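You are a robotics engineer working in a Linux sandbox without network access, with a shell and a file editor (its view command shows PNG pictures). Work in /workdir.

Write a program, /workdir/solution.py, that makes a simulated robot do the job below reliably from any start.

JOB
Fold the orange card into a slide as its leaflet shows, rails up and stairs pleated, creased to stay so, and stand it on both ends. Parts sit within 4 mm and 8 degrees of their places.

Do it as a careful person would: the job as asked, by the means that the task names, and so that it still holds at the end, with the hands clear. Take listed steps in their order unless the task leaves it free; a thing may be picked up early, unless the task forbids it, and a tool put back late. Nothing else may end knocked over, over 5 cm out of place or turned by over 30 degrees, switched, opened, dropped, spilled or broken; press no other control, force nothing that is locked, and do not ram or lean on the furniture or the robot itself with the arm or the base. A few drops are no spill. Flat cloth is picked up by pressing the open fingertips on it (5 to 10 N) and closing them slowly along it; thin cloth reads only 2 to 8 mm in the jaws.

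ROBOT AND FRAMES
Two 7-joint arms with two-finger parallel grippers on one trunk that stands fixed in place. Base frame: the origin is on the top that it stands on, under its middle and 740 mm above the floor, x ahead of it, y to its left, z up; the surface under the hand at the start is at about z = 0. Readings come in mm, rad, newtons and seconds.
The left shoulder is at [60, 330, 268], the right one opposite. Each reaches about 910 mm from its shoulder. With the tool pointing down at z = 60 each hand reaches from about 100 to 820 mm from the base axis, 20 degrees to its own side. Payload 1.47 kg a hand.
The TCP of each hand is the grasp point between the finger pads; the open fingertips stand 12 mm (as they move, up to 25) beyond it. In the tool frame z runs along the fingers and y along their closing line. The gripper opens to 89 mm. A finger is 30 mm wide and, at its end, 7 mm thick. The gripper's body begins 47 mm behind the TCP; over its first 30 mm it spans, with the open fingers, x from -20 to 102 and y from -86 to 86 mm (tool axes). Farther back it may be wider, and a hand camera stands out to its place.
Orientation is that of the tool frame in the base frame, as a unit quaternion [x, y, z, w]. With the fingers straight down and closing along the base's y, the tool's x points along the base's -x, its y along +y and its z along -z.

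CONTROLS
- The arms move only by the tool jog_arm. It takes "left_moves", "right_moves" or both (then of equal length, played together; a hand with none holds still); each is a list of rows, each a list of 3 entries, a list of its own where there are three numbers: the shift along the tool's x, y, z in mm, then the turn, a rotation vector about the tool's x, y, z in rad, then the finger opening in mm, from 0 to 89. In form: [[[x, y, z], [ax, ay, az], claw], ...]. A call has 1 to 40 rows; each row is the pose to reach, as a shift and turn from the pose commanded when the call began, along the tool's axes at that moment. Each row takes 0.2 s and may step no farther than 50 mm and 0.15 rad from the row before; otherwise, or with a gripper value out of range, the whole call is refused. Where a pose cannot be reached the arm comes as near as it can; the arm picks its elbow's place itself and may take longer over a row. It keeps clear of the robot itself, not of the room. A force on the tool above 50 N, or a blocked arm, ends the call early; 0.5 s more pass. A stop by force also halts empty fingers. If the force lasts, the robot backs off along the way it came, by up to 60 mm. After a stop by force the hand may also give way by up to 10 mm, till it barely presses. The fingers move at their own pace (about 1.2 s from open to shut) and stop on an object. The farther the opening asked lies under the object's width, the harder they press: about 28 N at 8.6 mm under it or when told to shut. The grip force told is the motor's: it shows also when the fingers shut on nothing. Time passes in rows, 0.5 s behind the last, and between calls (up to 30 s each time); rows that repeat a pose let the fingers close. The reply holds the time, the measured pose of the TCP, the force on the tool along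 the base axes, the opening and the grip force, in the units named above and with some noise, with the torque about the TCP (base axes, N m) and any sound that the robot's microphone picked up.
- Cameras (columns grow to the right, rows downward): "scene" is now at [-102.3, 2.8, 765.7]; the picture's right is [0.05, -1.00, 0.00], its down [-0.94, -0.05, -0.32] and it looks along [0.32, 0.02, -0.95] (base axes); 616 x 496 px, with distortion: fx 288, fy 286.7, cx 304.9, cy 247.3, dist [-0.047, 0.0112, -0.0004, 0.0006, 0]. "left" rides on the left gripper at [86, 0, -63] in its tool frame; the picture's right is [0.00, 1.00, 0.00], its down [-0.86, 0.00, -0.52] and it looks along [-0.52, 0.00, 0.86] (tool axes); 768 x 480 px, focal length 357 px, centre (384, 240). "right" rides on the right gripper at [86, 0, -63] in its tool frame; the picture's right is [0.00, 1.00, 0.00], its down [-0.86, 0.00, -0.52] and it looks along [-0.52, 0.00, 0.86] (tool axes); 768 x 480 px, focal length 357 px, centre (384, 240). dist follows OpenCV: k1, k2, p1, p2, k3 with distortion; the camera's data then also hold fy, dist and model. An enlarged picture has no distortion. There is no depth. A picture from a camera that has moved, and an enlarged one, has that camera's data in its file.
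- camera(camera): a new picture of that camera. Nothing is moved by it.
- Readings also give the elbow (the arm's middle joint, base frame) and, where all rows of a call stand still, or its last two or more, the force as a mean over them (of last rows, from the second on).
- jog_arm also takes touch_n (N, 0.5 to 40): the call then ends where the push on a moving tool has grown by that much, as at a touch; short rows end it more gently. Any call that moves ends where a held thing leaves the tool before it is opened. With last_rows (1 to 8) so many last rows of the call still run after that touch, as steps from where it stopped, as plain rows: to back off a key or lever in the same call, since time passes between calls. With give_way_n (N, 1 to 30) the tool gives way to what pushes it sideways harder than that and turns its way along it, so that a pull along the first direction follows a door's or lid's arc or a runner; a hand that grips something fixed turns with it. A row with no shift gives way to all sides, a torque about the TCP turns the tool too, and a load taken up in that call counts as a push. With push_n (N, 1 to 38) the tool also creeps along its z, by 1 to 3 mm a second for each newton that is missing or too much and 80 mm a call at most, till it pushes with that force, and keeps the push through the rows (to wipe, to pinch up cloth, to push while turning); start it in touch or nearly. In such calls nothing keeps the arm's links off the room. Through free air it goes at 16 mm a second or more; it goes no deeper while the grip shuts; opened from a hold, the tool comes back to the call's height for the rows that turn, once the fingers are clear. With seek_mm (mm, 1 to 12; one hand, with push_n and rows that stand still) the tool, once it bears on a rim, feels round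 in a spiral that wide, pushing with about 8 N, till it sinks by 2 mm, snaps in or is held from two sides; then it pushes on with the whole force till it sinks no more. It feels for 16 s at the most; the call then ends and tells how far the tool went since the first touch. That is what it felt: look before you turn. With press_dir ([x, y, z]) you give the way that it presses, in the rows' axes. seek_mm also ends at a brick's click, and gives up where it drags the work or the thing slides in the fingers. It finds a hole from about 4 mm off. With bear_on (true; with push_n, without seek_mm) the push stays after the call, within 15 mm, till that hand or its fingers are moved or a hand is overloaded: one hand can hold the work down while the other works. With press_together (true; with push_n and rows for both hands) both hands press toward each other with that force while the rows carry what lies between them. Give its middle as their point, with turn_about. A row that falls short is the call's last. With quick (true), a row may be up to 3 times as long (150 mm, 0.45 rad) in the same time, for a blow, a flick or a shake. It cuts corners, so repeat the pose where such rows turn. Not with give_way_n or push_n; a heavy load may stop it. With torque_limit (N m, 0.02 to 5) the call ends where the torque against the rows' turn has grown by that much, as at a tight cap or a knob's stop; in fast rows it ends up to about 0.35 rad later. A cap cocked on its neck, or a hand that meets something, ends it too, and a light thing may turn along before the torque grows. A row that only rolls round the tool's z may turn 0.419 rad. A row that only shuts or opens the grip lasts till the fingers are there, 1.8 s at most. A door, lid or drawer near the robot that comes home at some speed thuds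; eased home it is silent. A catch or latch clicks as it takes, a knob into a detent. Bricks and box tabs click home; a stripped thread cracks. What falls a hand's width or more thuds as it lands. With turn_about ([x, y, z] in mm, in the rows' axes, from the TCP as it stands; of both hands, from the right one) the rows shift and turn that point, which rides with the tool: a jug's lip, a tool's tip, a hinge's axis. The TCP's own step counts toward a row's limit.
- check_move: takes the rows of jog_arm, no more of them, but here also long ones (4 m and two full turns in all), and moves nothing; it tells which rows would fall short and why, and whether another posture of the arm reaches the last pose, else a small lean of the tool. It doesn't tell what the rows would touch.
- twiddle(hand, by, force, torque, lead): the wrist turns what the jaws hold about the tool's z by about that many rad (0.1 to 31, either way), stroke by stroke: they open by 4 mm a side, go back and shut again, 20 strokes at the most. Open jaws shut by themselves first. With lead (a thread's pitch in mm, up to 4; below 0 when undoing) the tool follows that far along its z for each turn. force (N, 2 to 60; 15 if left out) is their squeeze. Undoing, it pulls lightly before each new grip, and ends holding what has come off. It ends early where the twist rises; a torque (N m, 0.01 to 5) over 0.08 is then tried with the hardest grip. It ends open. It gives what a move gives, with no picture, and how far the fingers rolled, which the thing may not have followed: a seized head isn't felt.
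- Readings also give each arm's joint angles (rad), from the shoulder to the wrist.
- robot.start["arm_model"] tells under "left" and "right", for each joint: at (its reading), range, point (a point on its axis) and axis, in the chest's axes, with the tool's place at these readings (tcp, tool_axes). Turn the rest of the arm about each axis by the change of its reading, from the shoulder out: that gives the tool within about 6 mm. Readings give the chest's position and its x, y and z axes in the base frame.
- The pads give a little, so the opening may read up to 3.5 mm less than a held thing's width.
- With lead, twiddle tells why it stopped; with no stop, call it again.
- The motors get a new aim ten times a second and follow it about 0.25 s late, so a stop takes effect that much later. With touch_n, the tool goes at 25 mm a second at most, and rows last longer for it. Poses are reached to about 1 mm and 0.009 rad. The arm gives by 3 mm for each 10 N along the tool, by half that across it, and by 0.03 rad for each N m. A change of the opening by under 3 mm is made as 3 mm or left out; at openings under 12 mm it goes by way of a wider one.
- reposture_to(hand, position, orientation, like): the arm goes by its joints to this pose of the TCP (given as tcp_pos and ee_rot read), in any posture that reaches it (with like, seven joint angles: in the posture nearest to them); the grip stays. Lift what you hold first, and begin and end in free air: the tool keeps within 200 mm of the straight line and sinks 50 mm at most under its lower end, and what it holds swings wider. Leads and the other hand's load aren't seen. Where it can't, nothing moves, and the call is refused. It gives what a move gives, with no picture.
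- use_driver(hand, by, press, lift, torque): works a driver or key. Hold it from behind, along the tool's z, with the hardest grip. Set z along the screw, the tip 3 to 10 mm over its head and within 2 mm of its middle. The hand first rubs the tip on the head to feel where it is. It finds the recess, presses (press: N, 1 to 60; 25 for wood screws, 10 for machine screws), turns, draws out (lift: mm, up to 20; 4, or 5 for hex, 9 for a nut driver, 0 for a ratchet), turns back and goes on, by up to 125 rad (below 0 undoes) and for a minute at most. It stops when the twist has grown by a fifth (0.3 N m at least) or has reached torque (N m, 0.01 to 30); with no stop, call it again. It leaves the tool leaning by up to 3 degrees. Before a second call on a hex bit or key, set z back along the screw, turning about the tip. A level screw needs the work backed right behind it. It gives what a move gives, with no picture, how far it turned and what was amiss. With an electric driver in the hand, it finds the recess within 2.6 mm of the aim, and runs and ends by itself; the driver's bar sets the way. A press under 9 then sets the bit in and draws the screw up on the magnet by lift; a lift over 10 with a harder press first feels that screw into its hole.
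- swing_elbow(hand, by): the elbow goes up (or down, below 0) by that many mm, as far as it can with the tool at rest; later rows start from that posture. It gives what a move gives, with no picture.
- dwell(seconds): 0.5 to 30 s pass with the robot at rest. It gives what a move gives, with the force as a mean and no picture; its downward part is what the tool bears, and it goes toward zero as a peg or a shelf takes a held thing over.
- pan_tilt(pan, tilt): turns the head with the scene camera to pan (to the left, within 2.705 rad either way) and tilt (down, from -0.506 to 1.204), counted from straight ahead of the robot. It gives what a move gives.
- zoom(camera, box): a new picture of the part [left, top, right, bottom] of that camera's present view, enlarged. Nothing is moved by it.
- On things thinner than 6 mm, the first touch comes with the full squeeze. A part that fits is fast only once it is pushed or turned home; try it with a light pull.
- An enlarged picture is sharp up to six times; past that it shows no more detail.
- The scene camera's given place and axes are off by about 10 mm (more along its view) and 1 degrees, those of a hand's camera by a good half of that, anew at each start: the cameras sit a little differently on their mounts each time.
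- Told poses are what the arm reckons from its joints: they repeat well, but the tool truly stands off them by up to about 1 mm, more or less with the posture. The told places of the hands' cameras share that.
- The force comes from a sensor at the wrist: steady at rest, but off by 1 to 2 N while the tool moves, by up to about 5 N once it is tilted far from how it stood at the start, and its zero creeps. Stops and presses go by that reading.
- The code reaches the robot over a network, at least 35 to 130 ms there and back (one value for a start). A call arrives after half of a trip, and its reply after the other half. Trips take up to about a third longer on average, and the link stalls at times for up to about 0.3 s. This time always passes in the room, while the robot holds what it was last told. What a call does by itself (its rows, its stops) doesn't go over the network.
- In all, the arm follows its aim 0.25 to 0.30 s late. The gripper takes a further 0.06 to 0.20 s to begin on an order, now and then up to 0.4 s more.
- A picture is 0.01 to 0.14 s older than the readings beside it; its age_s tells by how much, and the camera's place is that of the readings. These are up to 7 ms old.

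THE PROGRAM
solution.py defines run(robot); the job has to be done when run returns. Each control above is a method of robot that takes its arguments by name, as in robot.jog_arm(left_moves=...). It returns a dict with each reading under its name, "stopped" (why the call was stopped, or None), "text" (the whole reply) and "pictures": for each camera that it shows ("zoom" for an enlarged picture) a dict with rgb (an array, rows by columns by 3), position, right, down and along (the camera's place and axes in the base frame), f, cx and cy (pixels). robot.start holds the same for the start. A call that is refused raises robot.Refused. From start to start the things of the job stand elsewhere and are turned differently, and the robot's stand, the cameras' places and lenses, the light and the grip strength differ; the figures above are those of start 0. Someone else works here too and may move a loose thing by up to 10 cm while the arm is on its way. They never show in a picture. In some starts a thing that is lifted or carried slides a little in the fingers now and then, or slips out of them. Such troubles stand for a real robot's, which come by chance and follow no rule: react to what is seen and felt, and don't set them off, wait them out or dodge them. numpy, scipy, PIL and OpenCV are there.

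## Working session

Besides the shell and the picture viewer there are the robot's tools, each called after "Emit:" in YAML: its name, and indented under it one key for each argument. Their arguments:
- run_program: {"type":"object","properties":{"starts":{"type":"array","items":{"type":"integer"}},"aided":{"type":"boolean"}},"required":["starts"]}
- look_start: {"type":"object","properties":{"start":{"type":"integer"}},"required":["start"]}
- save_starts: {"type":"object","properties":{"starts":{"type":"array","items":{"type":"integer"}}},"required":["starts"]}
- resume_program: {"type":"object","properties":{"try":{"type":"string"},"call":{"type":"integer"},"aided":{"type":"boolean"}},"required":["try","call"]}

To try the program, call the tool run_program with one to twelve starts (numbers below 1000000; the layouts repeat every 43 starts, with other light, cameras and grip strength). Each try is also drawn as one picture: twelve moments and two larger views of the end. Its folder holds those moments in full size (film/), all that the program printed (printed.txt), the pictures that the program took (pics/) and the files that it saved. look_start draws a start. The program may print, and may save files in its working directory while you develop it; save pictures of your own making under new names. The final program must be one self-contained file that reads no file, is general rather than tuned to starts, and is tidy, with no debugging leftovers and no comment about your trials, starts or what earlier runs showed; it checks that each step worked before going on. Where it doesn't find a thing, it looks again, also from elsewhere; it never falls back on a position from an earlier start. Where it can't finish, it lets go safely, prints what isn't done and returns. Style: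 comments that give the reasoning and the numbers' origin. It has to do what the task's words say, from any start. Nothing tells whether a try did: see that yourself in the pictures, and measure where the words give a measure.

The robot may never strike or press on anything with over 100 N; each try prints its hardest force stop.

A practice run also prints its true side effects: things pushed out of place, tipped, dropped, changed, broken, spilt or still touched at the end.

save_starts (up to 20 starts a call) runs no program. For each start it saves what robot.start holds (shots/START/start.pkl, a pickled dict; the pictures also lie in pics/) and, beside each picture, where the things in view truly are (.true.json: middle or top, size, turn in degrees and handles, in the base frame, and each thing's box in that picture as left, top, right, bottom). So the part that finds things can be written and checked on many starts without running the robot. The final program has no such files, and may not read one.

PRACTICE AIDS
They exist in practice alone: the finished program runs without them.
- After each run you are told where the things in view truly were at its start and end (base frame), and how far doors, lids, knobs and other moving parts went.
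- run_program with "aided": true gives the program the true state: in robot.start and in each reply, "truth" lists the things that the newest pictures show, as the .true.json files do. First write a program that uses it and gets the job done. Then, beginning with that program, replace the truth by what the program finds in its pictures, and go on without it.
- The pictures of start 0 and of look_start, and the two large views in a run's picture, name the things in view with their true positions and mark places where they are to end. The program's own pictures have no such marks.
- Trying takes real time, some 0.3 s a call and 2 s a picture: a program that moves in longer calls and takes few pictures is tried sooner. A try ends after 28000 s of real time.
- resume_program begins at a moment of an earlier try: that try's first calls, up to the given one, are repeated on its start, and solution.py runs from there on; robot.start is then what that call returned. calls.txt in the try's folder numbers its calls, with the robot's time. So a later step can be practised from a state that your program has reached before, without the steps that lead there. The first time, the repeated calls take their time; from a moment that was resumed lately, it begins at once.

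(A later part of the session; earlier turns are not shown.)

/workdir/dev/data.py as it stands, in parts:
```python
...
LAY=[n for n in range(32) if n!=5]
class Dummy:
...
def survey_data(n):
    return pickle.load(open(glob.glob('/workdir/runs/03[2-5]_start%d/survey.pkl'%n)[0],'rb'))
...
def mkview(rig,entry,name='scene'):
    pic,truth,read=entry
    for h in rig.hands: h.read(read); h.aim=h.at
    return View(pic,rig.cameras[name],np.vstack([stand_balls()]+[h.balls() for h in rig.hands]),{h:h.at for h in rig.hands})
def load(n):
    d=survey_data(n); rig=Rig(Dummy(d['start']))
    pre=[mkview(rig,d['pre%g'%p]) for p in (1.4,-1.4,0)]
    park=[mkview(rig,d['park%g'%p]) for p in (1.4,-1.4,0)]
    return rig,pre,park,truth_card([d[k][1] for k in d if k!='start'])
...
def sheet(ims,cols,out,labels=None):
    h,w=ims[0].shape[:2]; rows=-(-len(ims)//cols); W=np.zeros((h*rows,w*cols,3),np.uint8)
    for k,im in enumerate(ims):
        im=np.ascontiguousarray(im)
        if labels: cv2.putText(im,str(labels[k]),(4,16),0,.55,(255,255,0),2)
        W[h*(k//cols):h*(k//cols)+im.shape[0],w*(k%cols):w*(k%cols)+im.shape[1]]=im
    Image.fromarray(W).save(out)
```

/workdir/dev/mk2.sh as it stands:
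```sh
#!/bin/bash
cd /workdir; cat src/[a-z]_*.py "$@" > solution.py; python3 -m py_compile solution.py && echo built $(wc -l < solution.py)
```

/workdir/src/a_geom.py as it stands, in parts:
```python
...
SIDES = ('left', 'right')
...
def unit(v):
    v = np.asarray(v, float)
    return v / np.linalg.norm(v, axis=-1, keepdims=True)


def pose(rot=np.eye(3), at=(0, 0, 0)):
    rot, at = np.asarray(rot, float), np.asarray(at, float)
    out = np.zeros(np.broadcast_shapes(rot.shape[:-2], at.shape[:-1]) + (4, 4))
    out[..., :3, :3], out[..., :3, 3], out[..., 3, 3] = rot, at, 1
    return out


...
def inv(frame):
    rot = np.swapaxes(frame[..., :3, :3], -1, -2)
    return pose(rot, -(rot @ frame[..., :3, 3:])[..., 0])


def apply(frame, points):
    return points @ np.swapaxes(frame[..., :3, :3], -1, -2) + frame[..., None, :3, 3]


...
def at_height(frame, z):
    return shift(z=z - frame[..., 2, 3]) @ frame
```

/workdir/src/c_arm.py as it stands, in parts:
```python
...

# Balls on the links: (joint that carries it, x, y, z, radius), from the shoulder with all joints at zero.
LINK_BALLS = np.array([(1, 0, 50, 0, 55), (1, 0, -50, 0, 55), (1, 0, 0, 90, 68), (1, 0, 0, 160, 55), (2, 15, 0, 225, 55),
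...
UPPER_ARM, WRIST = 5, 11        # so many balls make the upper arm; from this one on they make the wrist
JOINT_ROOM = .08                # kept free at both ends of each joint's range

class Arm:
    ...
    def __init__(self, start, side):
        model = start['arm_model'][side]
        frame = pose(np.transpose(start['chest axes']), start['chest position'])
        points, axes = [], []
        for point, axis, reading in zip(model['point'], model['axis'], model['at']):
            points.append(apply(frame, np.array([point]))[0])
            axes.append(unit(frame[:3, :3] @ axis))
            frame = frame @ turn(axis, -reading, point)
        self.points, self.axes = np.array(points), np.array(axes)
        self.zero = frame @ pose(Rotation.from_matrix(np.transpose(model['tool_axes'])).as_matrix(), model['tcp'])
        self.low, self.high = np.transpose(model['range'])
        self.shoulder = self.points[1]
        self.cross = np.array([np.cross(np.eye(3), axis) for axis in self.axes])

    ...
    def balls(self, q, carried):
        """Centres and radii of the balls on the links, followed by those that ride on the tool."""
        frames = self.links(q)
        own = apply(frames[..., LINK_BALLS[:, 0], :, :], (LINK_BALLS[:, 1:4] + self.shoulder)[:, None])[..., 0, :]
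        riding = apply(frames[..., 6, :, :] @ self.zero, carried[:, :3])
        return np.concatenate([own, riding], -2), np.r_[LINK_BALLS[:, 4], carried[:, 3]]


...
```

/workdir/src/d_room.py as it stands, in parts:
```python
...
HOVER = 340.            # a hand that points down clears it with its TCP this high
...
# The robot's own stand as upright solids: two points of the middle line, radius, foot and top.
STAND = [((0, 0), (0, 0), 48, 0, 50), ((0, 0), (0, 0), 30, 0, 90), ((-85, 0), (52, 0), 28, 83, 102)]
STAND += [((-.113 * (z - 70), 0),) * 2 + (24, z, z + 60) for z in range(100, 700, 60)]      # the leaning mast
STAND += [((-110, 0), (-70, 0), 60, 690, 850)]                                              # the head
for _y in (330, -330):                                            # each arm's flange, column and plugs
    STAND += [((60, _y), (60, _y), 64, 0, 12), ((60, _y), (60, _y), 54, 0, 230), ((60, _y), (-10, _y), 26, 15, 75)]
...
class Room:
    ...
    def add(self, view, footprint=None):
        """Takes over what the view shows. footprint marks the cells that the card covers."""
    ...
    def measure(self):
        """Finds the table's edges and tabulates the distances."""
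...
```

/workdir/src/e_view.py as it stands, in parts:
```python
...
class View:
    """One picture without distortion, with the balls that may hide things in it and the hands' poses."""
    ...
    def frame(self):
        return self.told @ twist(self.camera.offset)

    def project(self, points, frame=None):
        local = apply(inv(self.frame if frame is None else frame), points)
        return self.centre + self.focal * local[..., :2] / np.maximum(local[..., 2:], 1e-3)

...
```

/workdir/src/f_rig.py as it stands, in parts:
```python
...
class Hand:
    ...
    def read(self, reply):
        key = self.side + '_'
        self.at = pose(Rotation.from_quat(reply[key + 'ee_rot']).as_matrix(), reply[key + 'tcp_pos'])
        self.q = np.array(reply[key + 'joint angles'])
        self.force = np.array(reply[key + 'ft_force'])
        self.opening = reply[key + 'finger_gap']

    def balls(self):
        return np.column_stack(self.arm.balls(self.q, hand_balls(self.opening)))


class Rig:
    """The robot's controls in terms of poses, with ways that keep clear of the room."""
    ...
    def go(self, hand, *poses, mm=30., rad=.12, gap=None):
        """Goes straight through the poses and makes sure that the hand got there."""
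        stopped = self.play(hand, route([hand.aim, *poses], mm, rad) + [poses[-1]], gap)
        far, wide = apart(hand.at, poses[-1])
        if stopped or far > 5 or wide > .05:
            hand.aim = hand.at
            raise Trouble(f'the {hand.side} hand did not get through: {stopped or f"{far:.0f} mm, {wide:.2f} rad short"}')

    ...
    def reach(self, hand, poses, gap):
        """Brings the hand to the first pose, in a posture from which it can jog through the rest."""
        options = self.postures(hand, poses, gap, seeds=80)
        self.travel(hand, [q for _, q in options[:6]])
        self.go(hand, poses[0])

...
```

View /tmp/m.png

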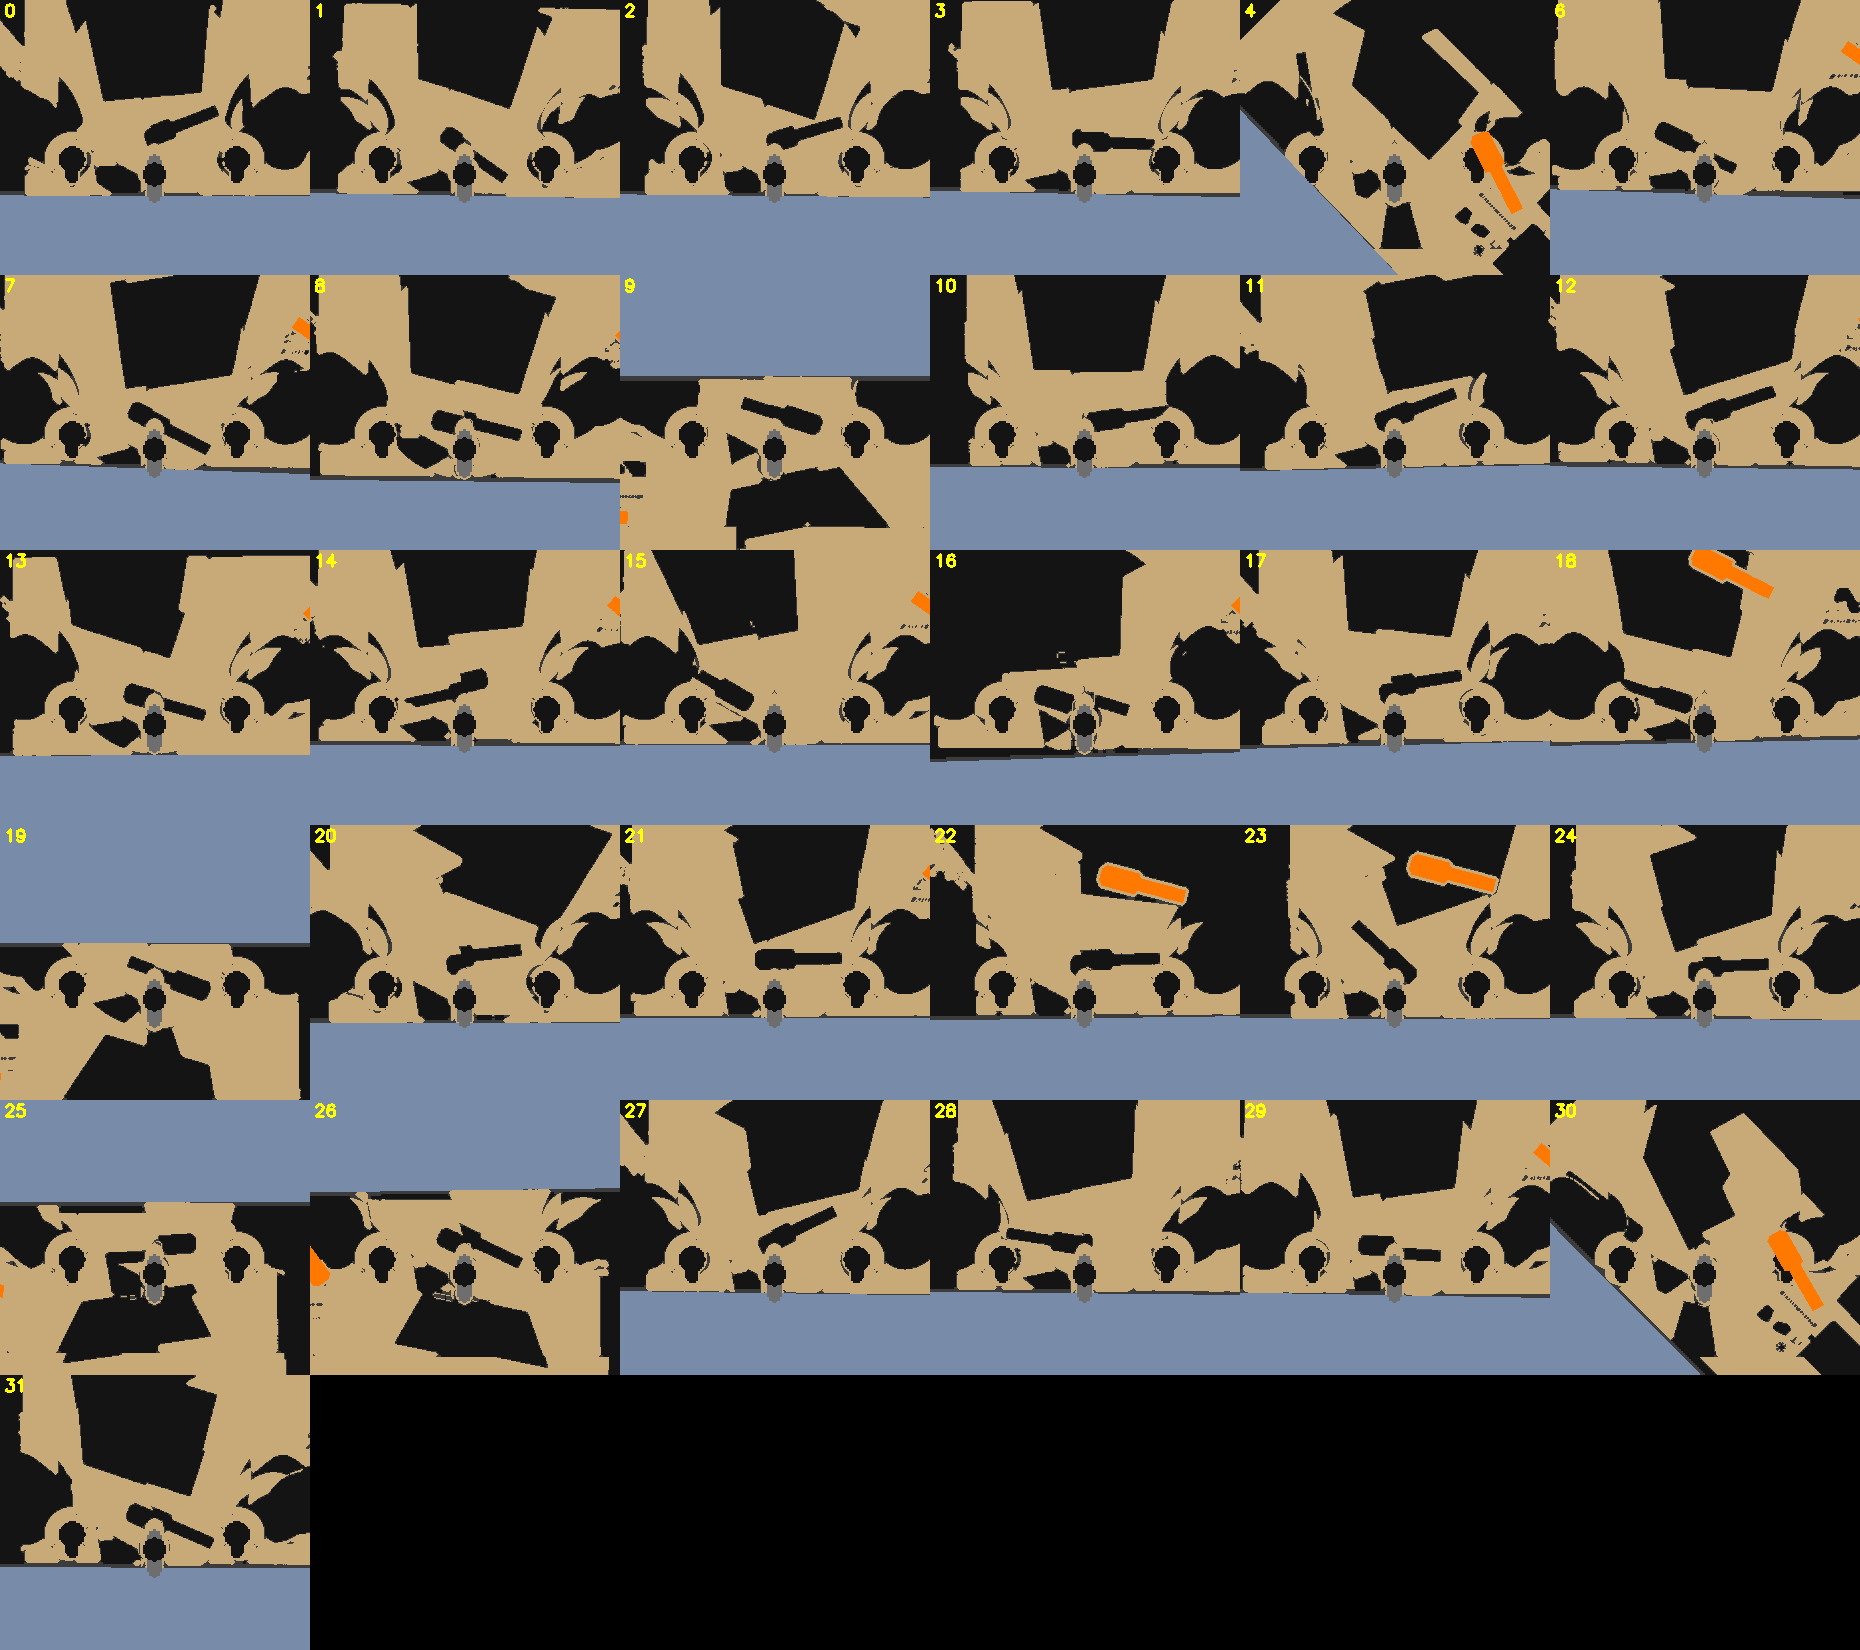

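```bash
cd /workdir && cat > /tmp/t4.py <<'EOF'
exec(open('/workdir/dev/data.py').read())
for n in LAY[::3]:
    d=survey_data(n); print(n,[np.round(d['park%g'%p][0]['position']) for p in (1.4,-1.4,0)],d['park0'][0]['f'],d['park0'][0]['rgb'].shape)
ims=[]
for n in (0,9):
    rig,pre,park,C=load(n)
    for v in park:
        im=v.rgb.astype(np.uint8).copy()
        for b in v.balls:
            loc=apply(inv(v.frame),b[None,:3])[0]
            if loc[2]>20: cv2.circle(im,tuple(np.int32(v.project(b[None,:3])[0]).tolist()),int(b[3]*v.focal[0]/loc[2]),(0,255,0),1)
        ims.append(im)
sheet(ims,3,'/tmp/m.png')
EOF
python3 /tmp/t4.py
```

```text
0 [array([-150.,   60.,  768.]), array([-150.,  -60.,  768.]), array([-99.,  -0., 768.])] 288.0 (496, 616, 3)
3 [array([-150.,   60.,  768.]), array([-150.,  -60.,  768.]), array([-99.,   0., 768.])] 246.7 (496, 616, 3)
7 [array([-150.,   60.,  768.]), array([-150.,  -61.,  768.]), array([-98.,   0., 768.])] 249.3 (496, 616, 3)
10 [array([-150.,   60.,  768.]), array([-150.,  -61.,  768.]), array([-98.,  -0., 768.])] 324.6 (496, 616, 3)
13 [array([-150.,   60.,  768.]), array([-150.,  -61.,  768.]), array([-98.,  -0., 768.])] 270.6 (496, 616, 3)
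16 [array([-150.,   60.,  768.]), array([-149.,  -60.,  768.]), array([-98.,  -0., 768.])] 334.6 (496, 616, 3)
19 [array([-150.,   60.,  768.]), array([-150.,  -60.,  768.]), array([-99.,   0., 768.])] 264.9 (496, 616, 3)
22 [array([-149.,   61.,  768.]), array([-149.,  -60.,  768.]), array([-98.,   0., 768.])] 310.0 (496, 616, 3)
25 [array([-150.,   61.,  768.]), array([-150.,  -61.,  768.]), array([-98.,   0., 768.])] 325.6 (496, 616, 3)
28 [array([-150.,   61.,  768.]), array([-150.,  -61.,  768.]), array([-99.,   0., 768.])] 244.9 (496, 616, 3)
31 [array([-150.,   61.,  768.]), array([-150.,  -61.,  768.]), array([-98.,  -0., 768.])] 298.8 (496, 616, 3)
```

View /tmp/m.png

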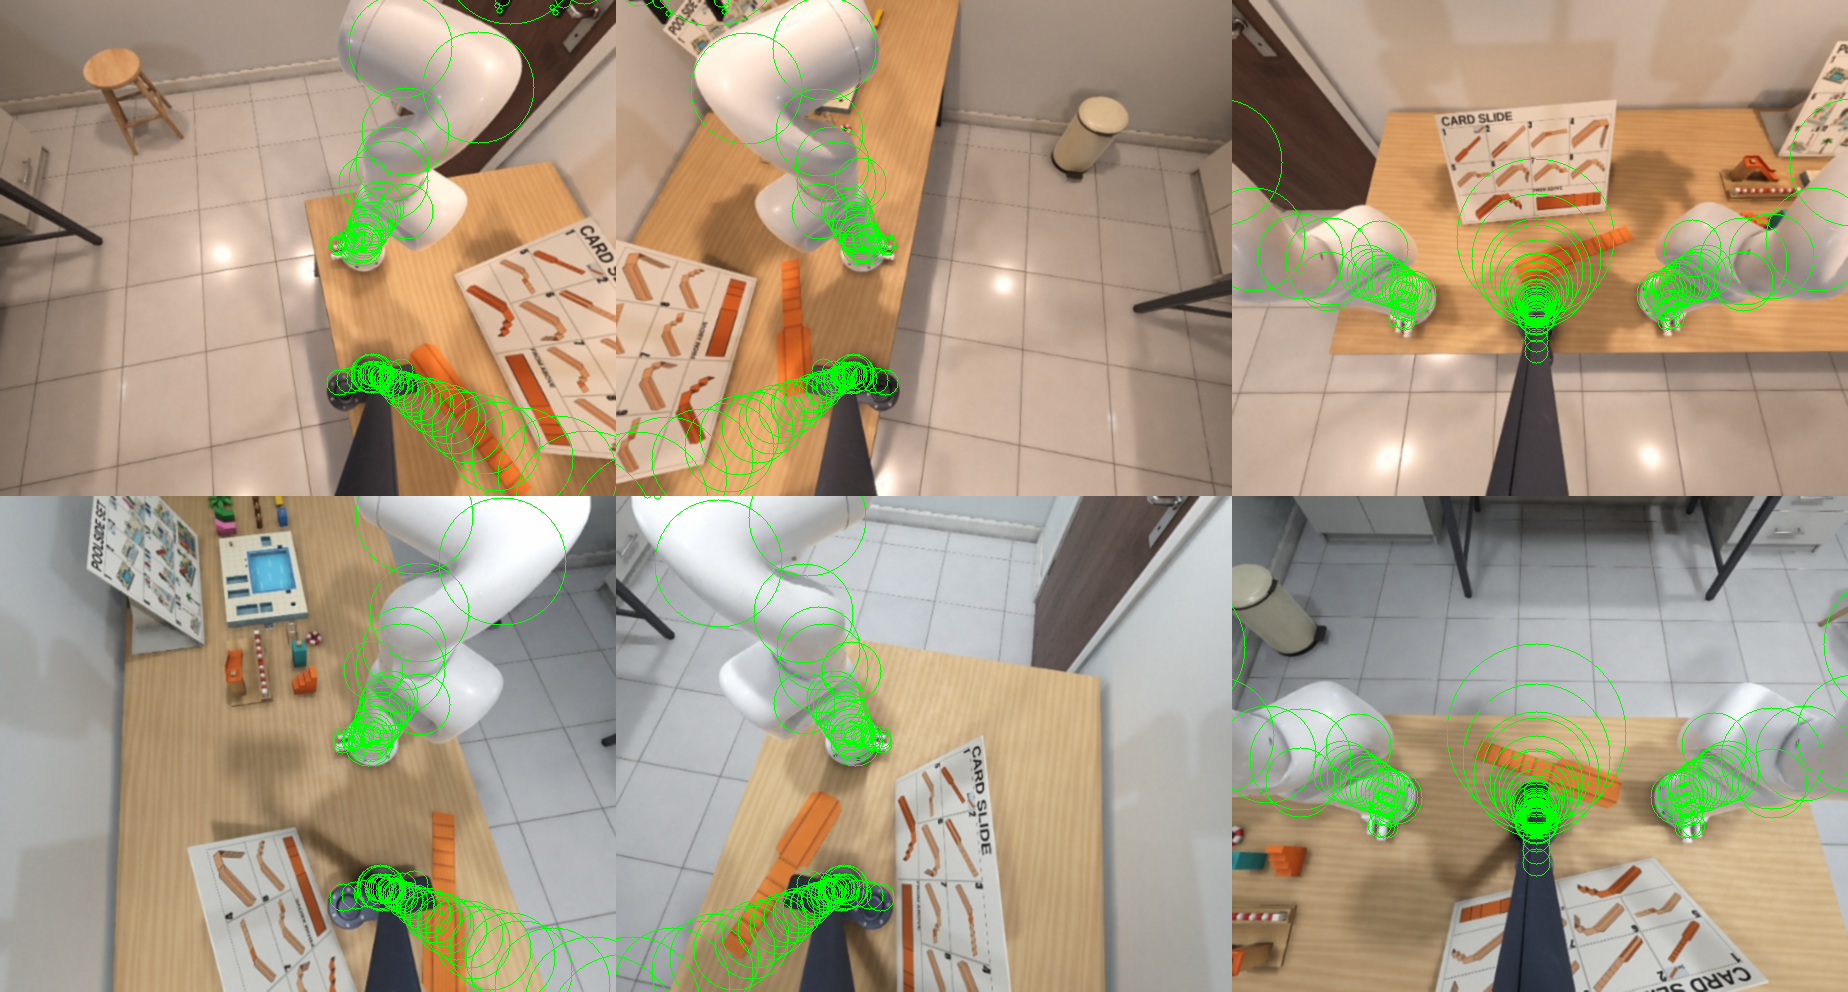

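```bash
cd /workdir && cat > dev/s2.py <<'EOF'
import pickle
def run(robot):
    rig=Rig(robot); out={'start':{k:v for k,v in robot.start.items() if k!='pictures'}}
    def shot(tag,name='scene'):
        r=robot.camera(camera=name); out[tag]=(r['pictures'][name],r.get('truth'),{k:v for k,v in rig.last.items() if k.startswith(SIDES)})
        return View(r['pictures'][name], rig.cameras[name], np.zeros((0,4)), {})
    old=rig.note
    def note(r): rig.last=r; return old(r)
    rig.note=note
    for h in rig.hands:
        if h.at[2,3]<HOVER+20: rig.go(h,at_height(h.aim,HOVER+20))
    for pan in (1.4,-1.4,0):
        rig.note(robot.pan_tilt(pan=pan,tilt=1.2)); rig.room.add(shot('pre%g'%pan))
    rig.room.measure()
    for h in rig.hands: rig.park(h)
    L,R=rig.hands
    def aim(eye,at,up=Z):
        a=unit(np.subtract(at,eye)); r=unit(np.cross(a,up)); d=np.cross(a,r)
        mount=pose(np.c_[(0,1,0),unit((-.86,0,-.52)),unit((-.52,0,.86))],(86,0,-63))
        return pose(np.c_[r,d,a],eye)@inv(mount)
    for k,(eye,at) in enumerate([((420,160,200),(0,0,150)),((400,60,450),(0,-100,450)),((330,150,420),(0,-330,350)),((-120,420,560),(-80,0,400)),((180,200,400),(0,0,100))]):
        try: rig.reach(L,[aim(eye,at)],89); shot('v%d'%k,'left')
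        except Trouble as t: print(k,t)
    pickle.dump(out,open('side.pkl','wb'))
EOF
dev/mk2.sh dev/s2.py
```

```text
built 653
```

Emit:
run_program:
  starts: [9]
  aided: true

```text
start 9: the program ran to its end; ended at 40 s after 31 calls; force stops 0; side effects: none; picture: runs/036_start9/film.png
truly, at the start (base frame, mm): orange card slide middle [100.0, -115.0, 1.0], turned 73.0 degrees; orange card slide lower tread middle [166.0, 97.0, 1.0], turned to -0.0 degrees (shut 94.0, open 0.0); orange card slide middle riser middle [158.0, 70.0, 1.0], turned to -0.0 degrees (shut -94.0, open 0.0); orange card slide bottom riser middle [175.0, 124.0, 1.0], turned to -0.0 degrees (shut -94.0, open 0.0); orange card slide upper tread middle [150.0, 44.0, 1.0], turned to -0.0 degrees (shut 94.0, open 0.0); orange card slide top riser middle [141.0, 17.0, 1.0], turned to -0.0 degrees (shut -94.0, open 0.0); orange card slide platform middle [131.0, -17.0, 1.0], turned to -0.0 degrees (shut -42.0, open 0.0)
truly, at the end (base frame, mm): orange card slide middle [100.0, -115.0, 1.0], turned 73.0 degrees
truly, parts that move: orange card slide lower tread turns from 94 (shut) to 0 (open) degrees: -0 at the start, -0 to -0 on the way, -0 at the end; orange card slide middle riser turns from -94 (shut) to 0 (open) degrees: -0 at the start, -0 to -0 on the way, -0 at the end; orange card slide bottom riser turns from -94 (shut) to 0 (open) degrees: -0 at the start, -0 to -0 on the way, -0 at the end; orange card slide upper tread turns from 94 (shut) to 0 (open) degrees: -0 at the start, -0 to -0 on the way, -0 at the end; orange card slide top riser turns from -94 (shut) to 0 (open) degrees: -0 at the start, -0 to -0 on the way, -0 at the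 end; orange card slide platform turns from -42 (shut) to 0 (open) degrees: -0 at the start, -0 to -0 on the way, -0 at the end; orange card slide near rail turns from 92 (shut) to 0 (open) degrees: 0 at the start, 0 to 0 on the way, 0 at the end
0 the left arm finds no clear way
4 the left arm finds no clear way
```

```bash
cd /workdir && cat > /tmp/t5.py <<'EOF'
exec(open('/workdir/dev/data.py').read())
d=pickle.load(open('runs/036_start9/side.pkl','rb')); rig=Rig(Dummy(d['start'])); ims=[]
for k in ('v1','v2','v3'):
    v=mkview(rig,d[k],'left'); im=d[k][0]['rgb'].copy(); im=cv2.resize(im,None,fx=1.25,fy=1.25,interpolation=cv2.INTER_CUBIC)
    for b in np.vstack([h.balls() for h in rig.hands]):
        loc=apply(inv(v.frame),b[None,:3])[0]
        if loc[2]>200: cv2.circle(im,tuple(np.int32(1.25*v.project(b[None,:3])[0]).tolist()),int(1.25*b[3]*v.focal[0]/loc[2]),(0,255,0),1)
    for x in (-160,-80,0,80):
        for z in range(0,801,50):
            p=np.array([[x,0,z]],float)
            if apply(inv(v.frame),p)[0,2]>50 and (k=='v3' or x==0):
                c=tuple(np.int32(1.25*v.project(p)[0]).tolist()); cv2.circle(im,c,2,(255,0,0),-1)
                if z%100==0: cv2.putText(im,'%d,%d'%(x,z),c,0,.35,(0,0,255))
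    ims.append(im)
ims.append(np.array(Image.open(sorted(glob.glob('runs/036_start9/film/*'))[-1]).convert('RGB').resize((960,600))))
sheet(ims,2,'/tmp/m.png')
EOF
python3 /tmp/t5.py; ls runs/036_start9/film
```

```text
00_0s.png
01_6s.png
02_6s.png
03_9s.png
04_11s.png
05_17s.png
06_17s.png
07_22s.png
08_29s.png
09_34s.png
10_40s.png
11_40s.png
```

View /tmp/m.png

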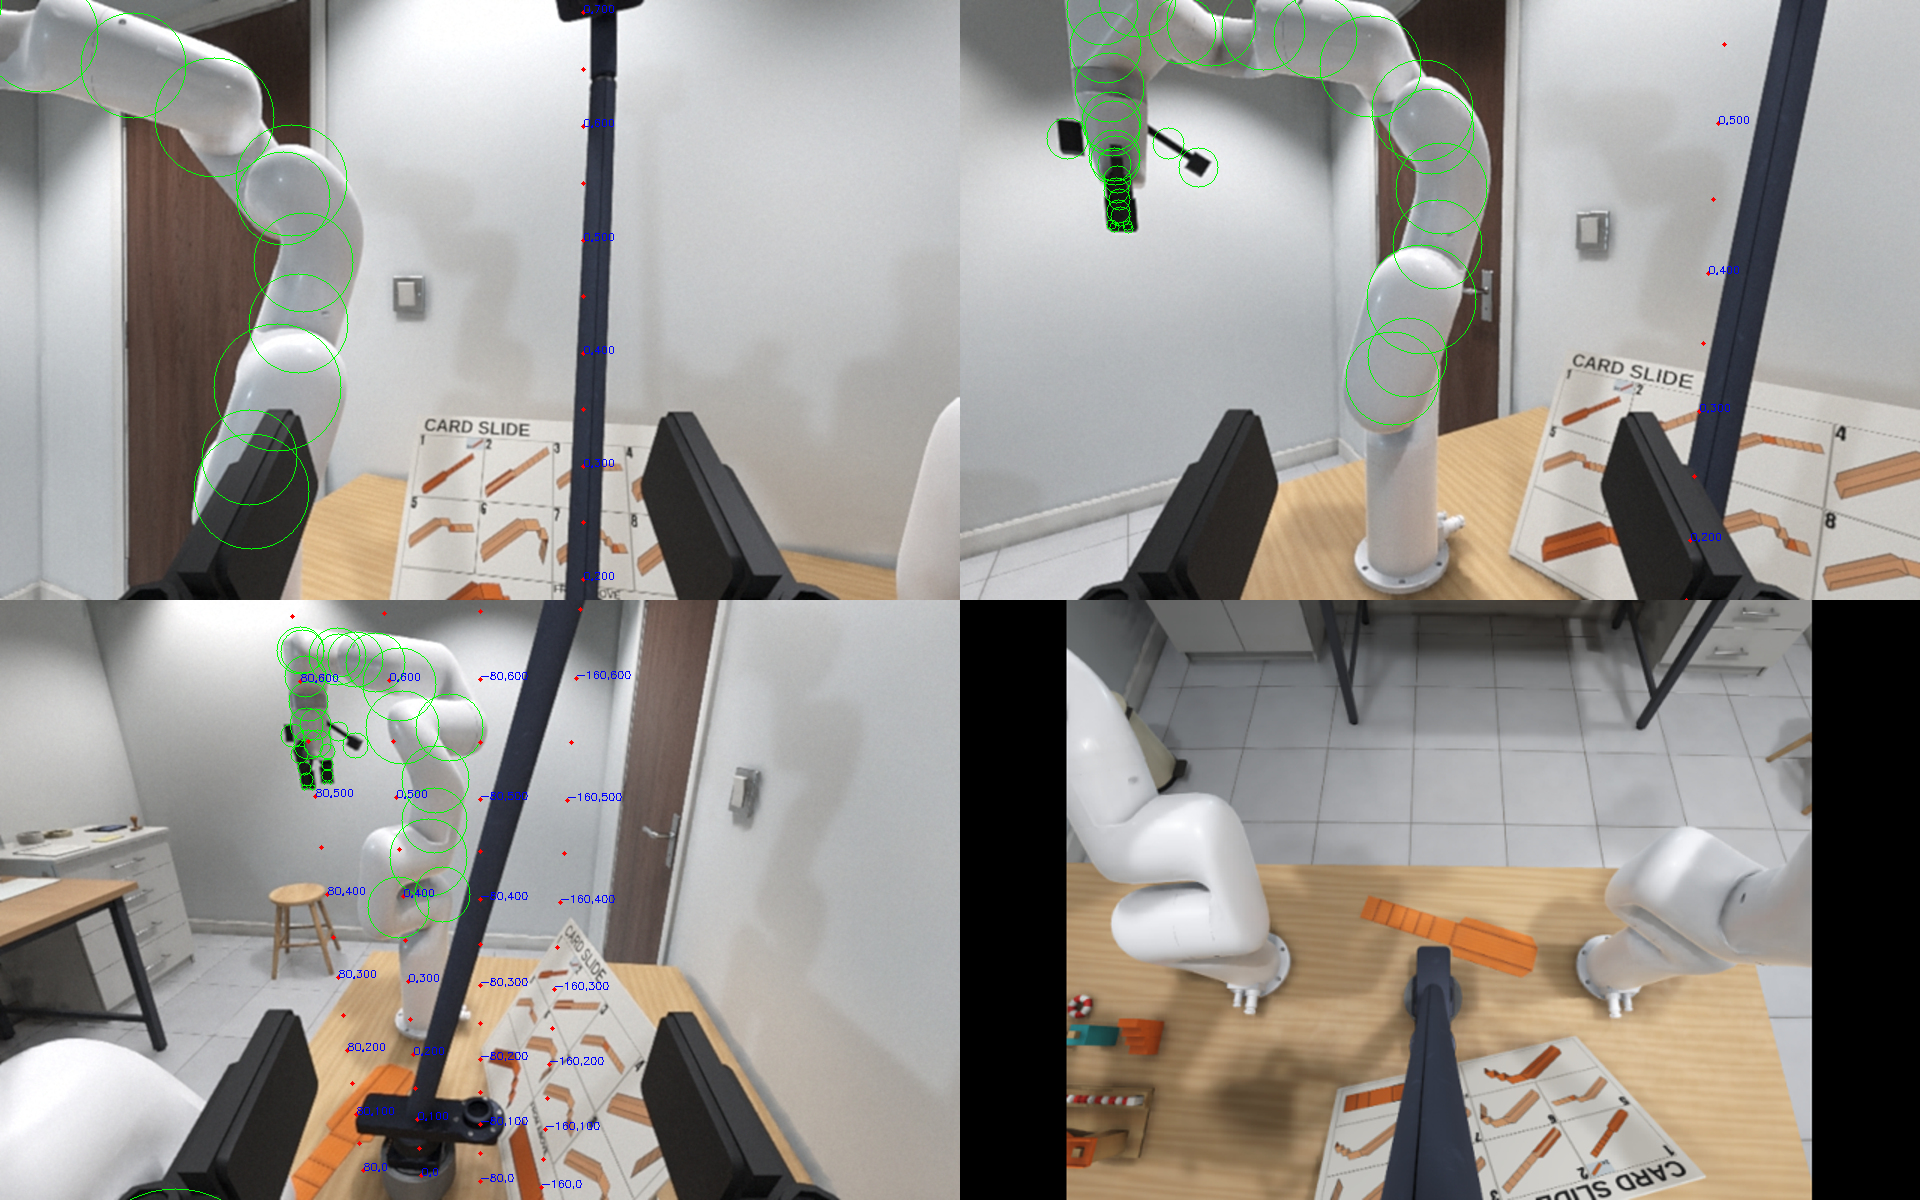

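```bash
cd /workdir && python3 - <<'EOF'
p='src/c_arm.py'; s=open(p).read()
a=s.index('# Balls on the links'); b=s.index('JOINT_ROOM =')
s=s[:a]+'''# Balls on the right arm's links: (joint that carries it, x, y, z, radius), from the shoulder with all joints at zero.
# The left arm is its mirror image.
LINK_BALLS = np.array([(1, 0, 0, 0, 56), (1, 0, 88, 0, 56), (1, 0, 88, 55, 54), (1, 0, 75, 105, 52), (1, 0, 15, 125, 56),
                       (1, 0, 0, 175, 52), (2, 15, -15, 230, 56),
                       (3, 52, 30, 293, 50), (3, 52, -40, 293, 52), (3, 0, 10, 370, 60), (3, -25, 0, 440, 50),
                       (4, -25, 0, 505, 50), (4, -25, 0, 570, 55), (4, -25, 38, 635, 45), (4, -25, -38, 635, 45),
                       (5, -101, 0, 625, 45), (5, -101, 0, 670, 45)])
SHOULDER, UPPER_ARM, WRIST = 2, 7, 13       # so many balls make the shoulder and the upper arm; here the wrist begins
'''+s[b:]
s=s.replace("        self.shoulder = self.points[1]\n","        self.centres = self.points[1] + LINK_BALLS[:, 1:4] * (1, 1 if side == 'right' else -1, 1)\n")
s=s.replace("(LINK_BALLS[:, 1:4] + self.shoulder)[:, None]","self.centres[:, None]")
open(p,'w').write(s)
p='src/d_room.py'; s=open(p).read()
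a=s.index("STAND = [((0, 0)"); b=s.index("for _y in")
s=s[:a]+'''STAND = [((0, 0), (0, 0), 48, 0, 50), ((0, 0), (0, 0), 30, 0, 90), ((-80, 0), (50, 0), 30, 80, 112)]    # drum and plate
STAND += [((-.27 * (z - 100), 0),) * 2 + (24, z, z + 40) for z in range(100, 660, 40)]                   # leaning mast
STAND += [((-170, 0), (-130, 0), 60, 690, 850)]                                                          # head
'''+s[b:]
open(p,'w').write(s)
EOF
cat > /tmp/t5.py <<'EOF'
exec(open('/workdir/dev/data.py').read())
d=pickle.load(open('runs/036_start9/side.pkl','rb')); rig=Rig(Dummy(d['start'])); ims=[]
def ov(v,rgb,box,k,near=150):
    im=cv2.resize(rgb,None,fx=k,fy=k,interpolation=cv2.INTER_CUBIC)
    for b in v.balls[-2*(len(LINK_BALLS)+18):]:
        eye=v.frame[:3,3]; o=b[:3]-eye; D=np.linalg.norm(o); loc=apply(inv(v.frame),b[None,:3])[0]
        if loc[2]<near: continue
        e1=unit(np.cross(o,[.3,.5,.8])); e2=unit(np.cross(o,e1)); t=np.linspace(0,2*np.pi,30)[:,None]; r=b[3]/np.sqrt(1-(b[3]/D)**2)
        cv2.polylines(im,[np.int32(k*(v.project(b[:3]+r*(np.cos(t)*e1+np.sin(t)*e2))+.5))],False,(0,255,0),1)
    im=im[int(box[1]*k):int(box[3]*k),int(box[0]*k):int(box[2]*k)]
    W=np.zeros((560,480,3),np.uint8); W[:im.shape[0],:im.shape[1]]=im[:560,:480]; return W
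for k,box,z in (('v1',(0,0,400,460),1.2),('v2',(50,0,450,470),1.2),('v3',(200,10,420,290),2)):
    v=mkview(rig,d[k],'left'); ims.append(ov(v,d[k][0]['rgb'],box,z))
for n,ks in ((3,(0,1,2)),(28,(0,1))):
    rig,pre,park,C=load(n)
    for i in ks:
        v=(park if n==3 else pre)[i]; ims.append(ov(v,v.rgb.astype(np.uint8),[(280,0,600,360),(20,0,340,360),(0,20,320,390)][i],1.5))
sheet(ims,4,'/tmp/m.png')
EOF
python3 /tmp/t5.py
```

```text
(no output)
```

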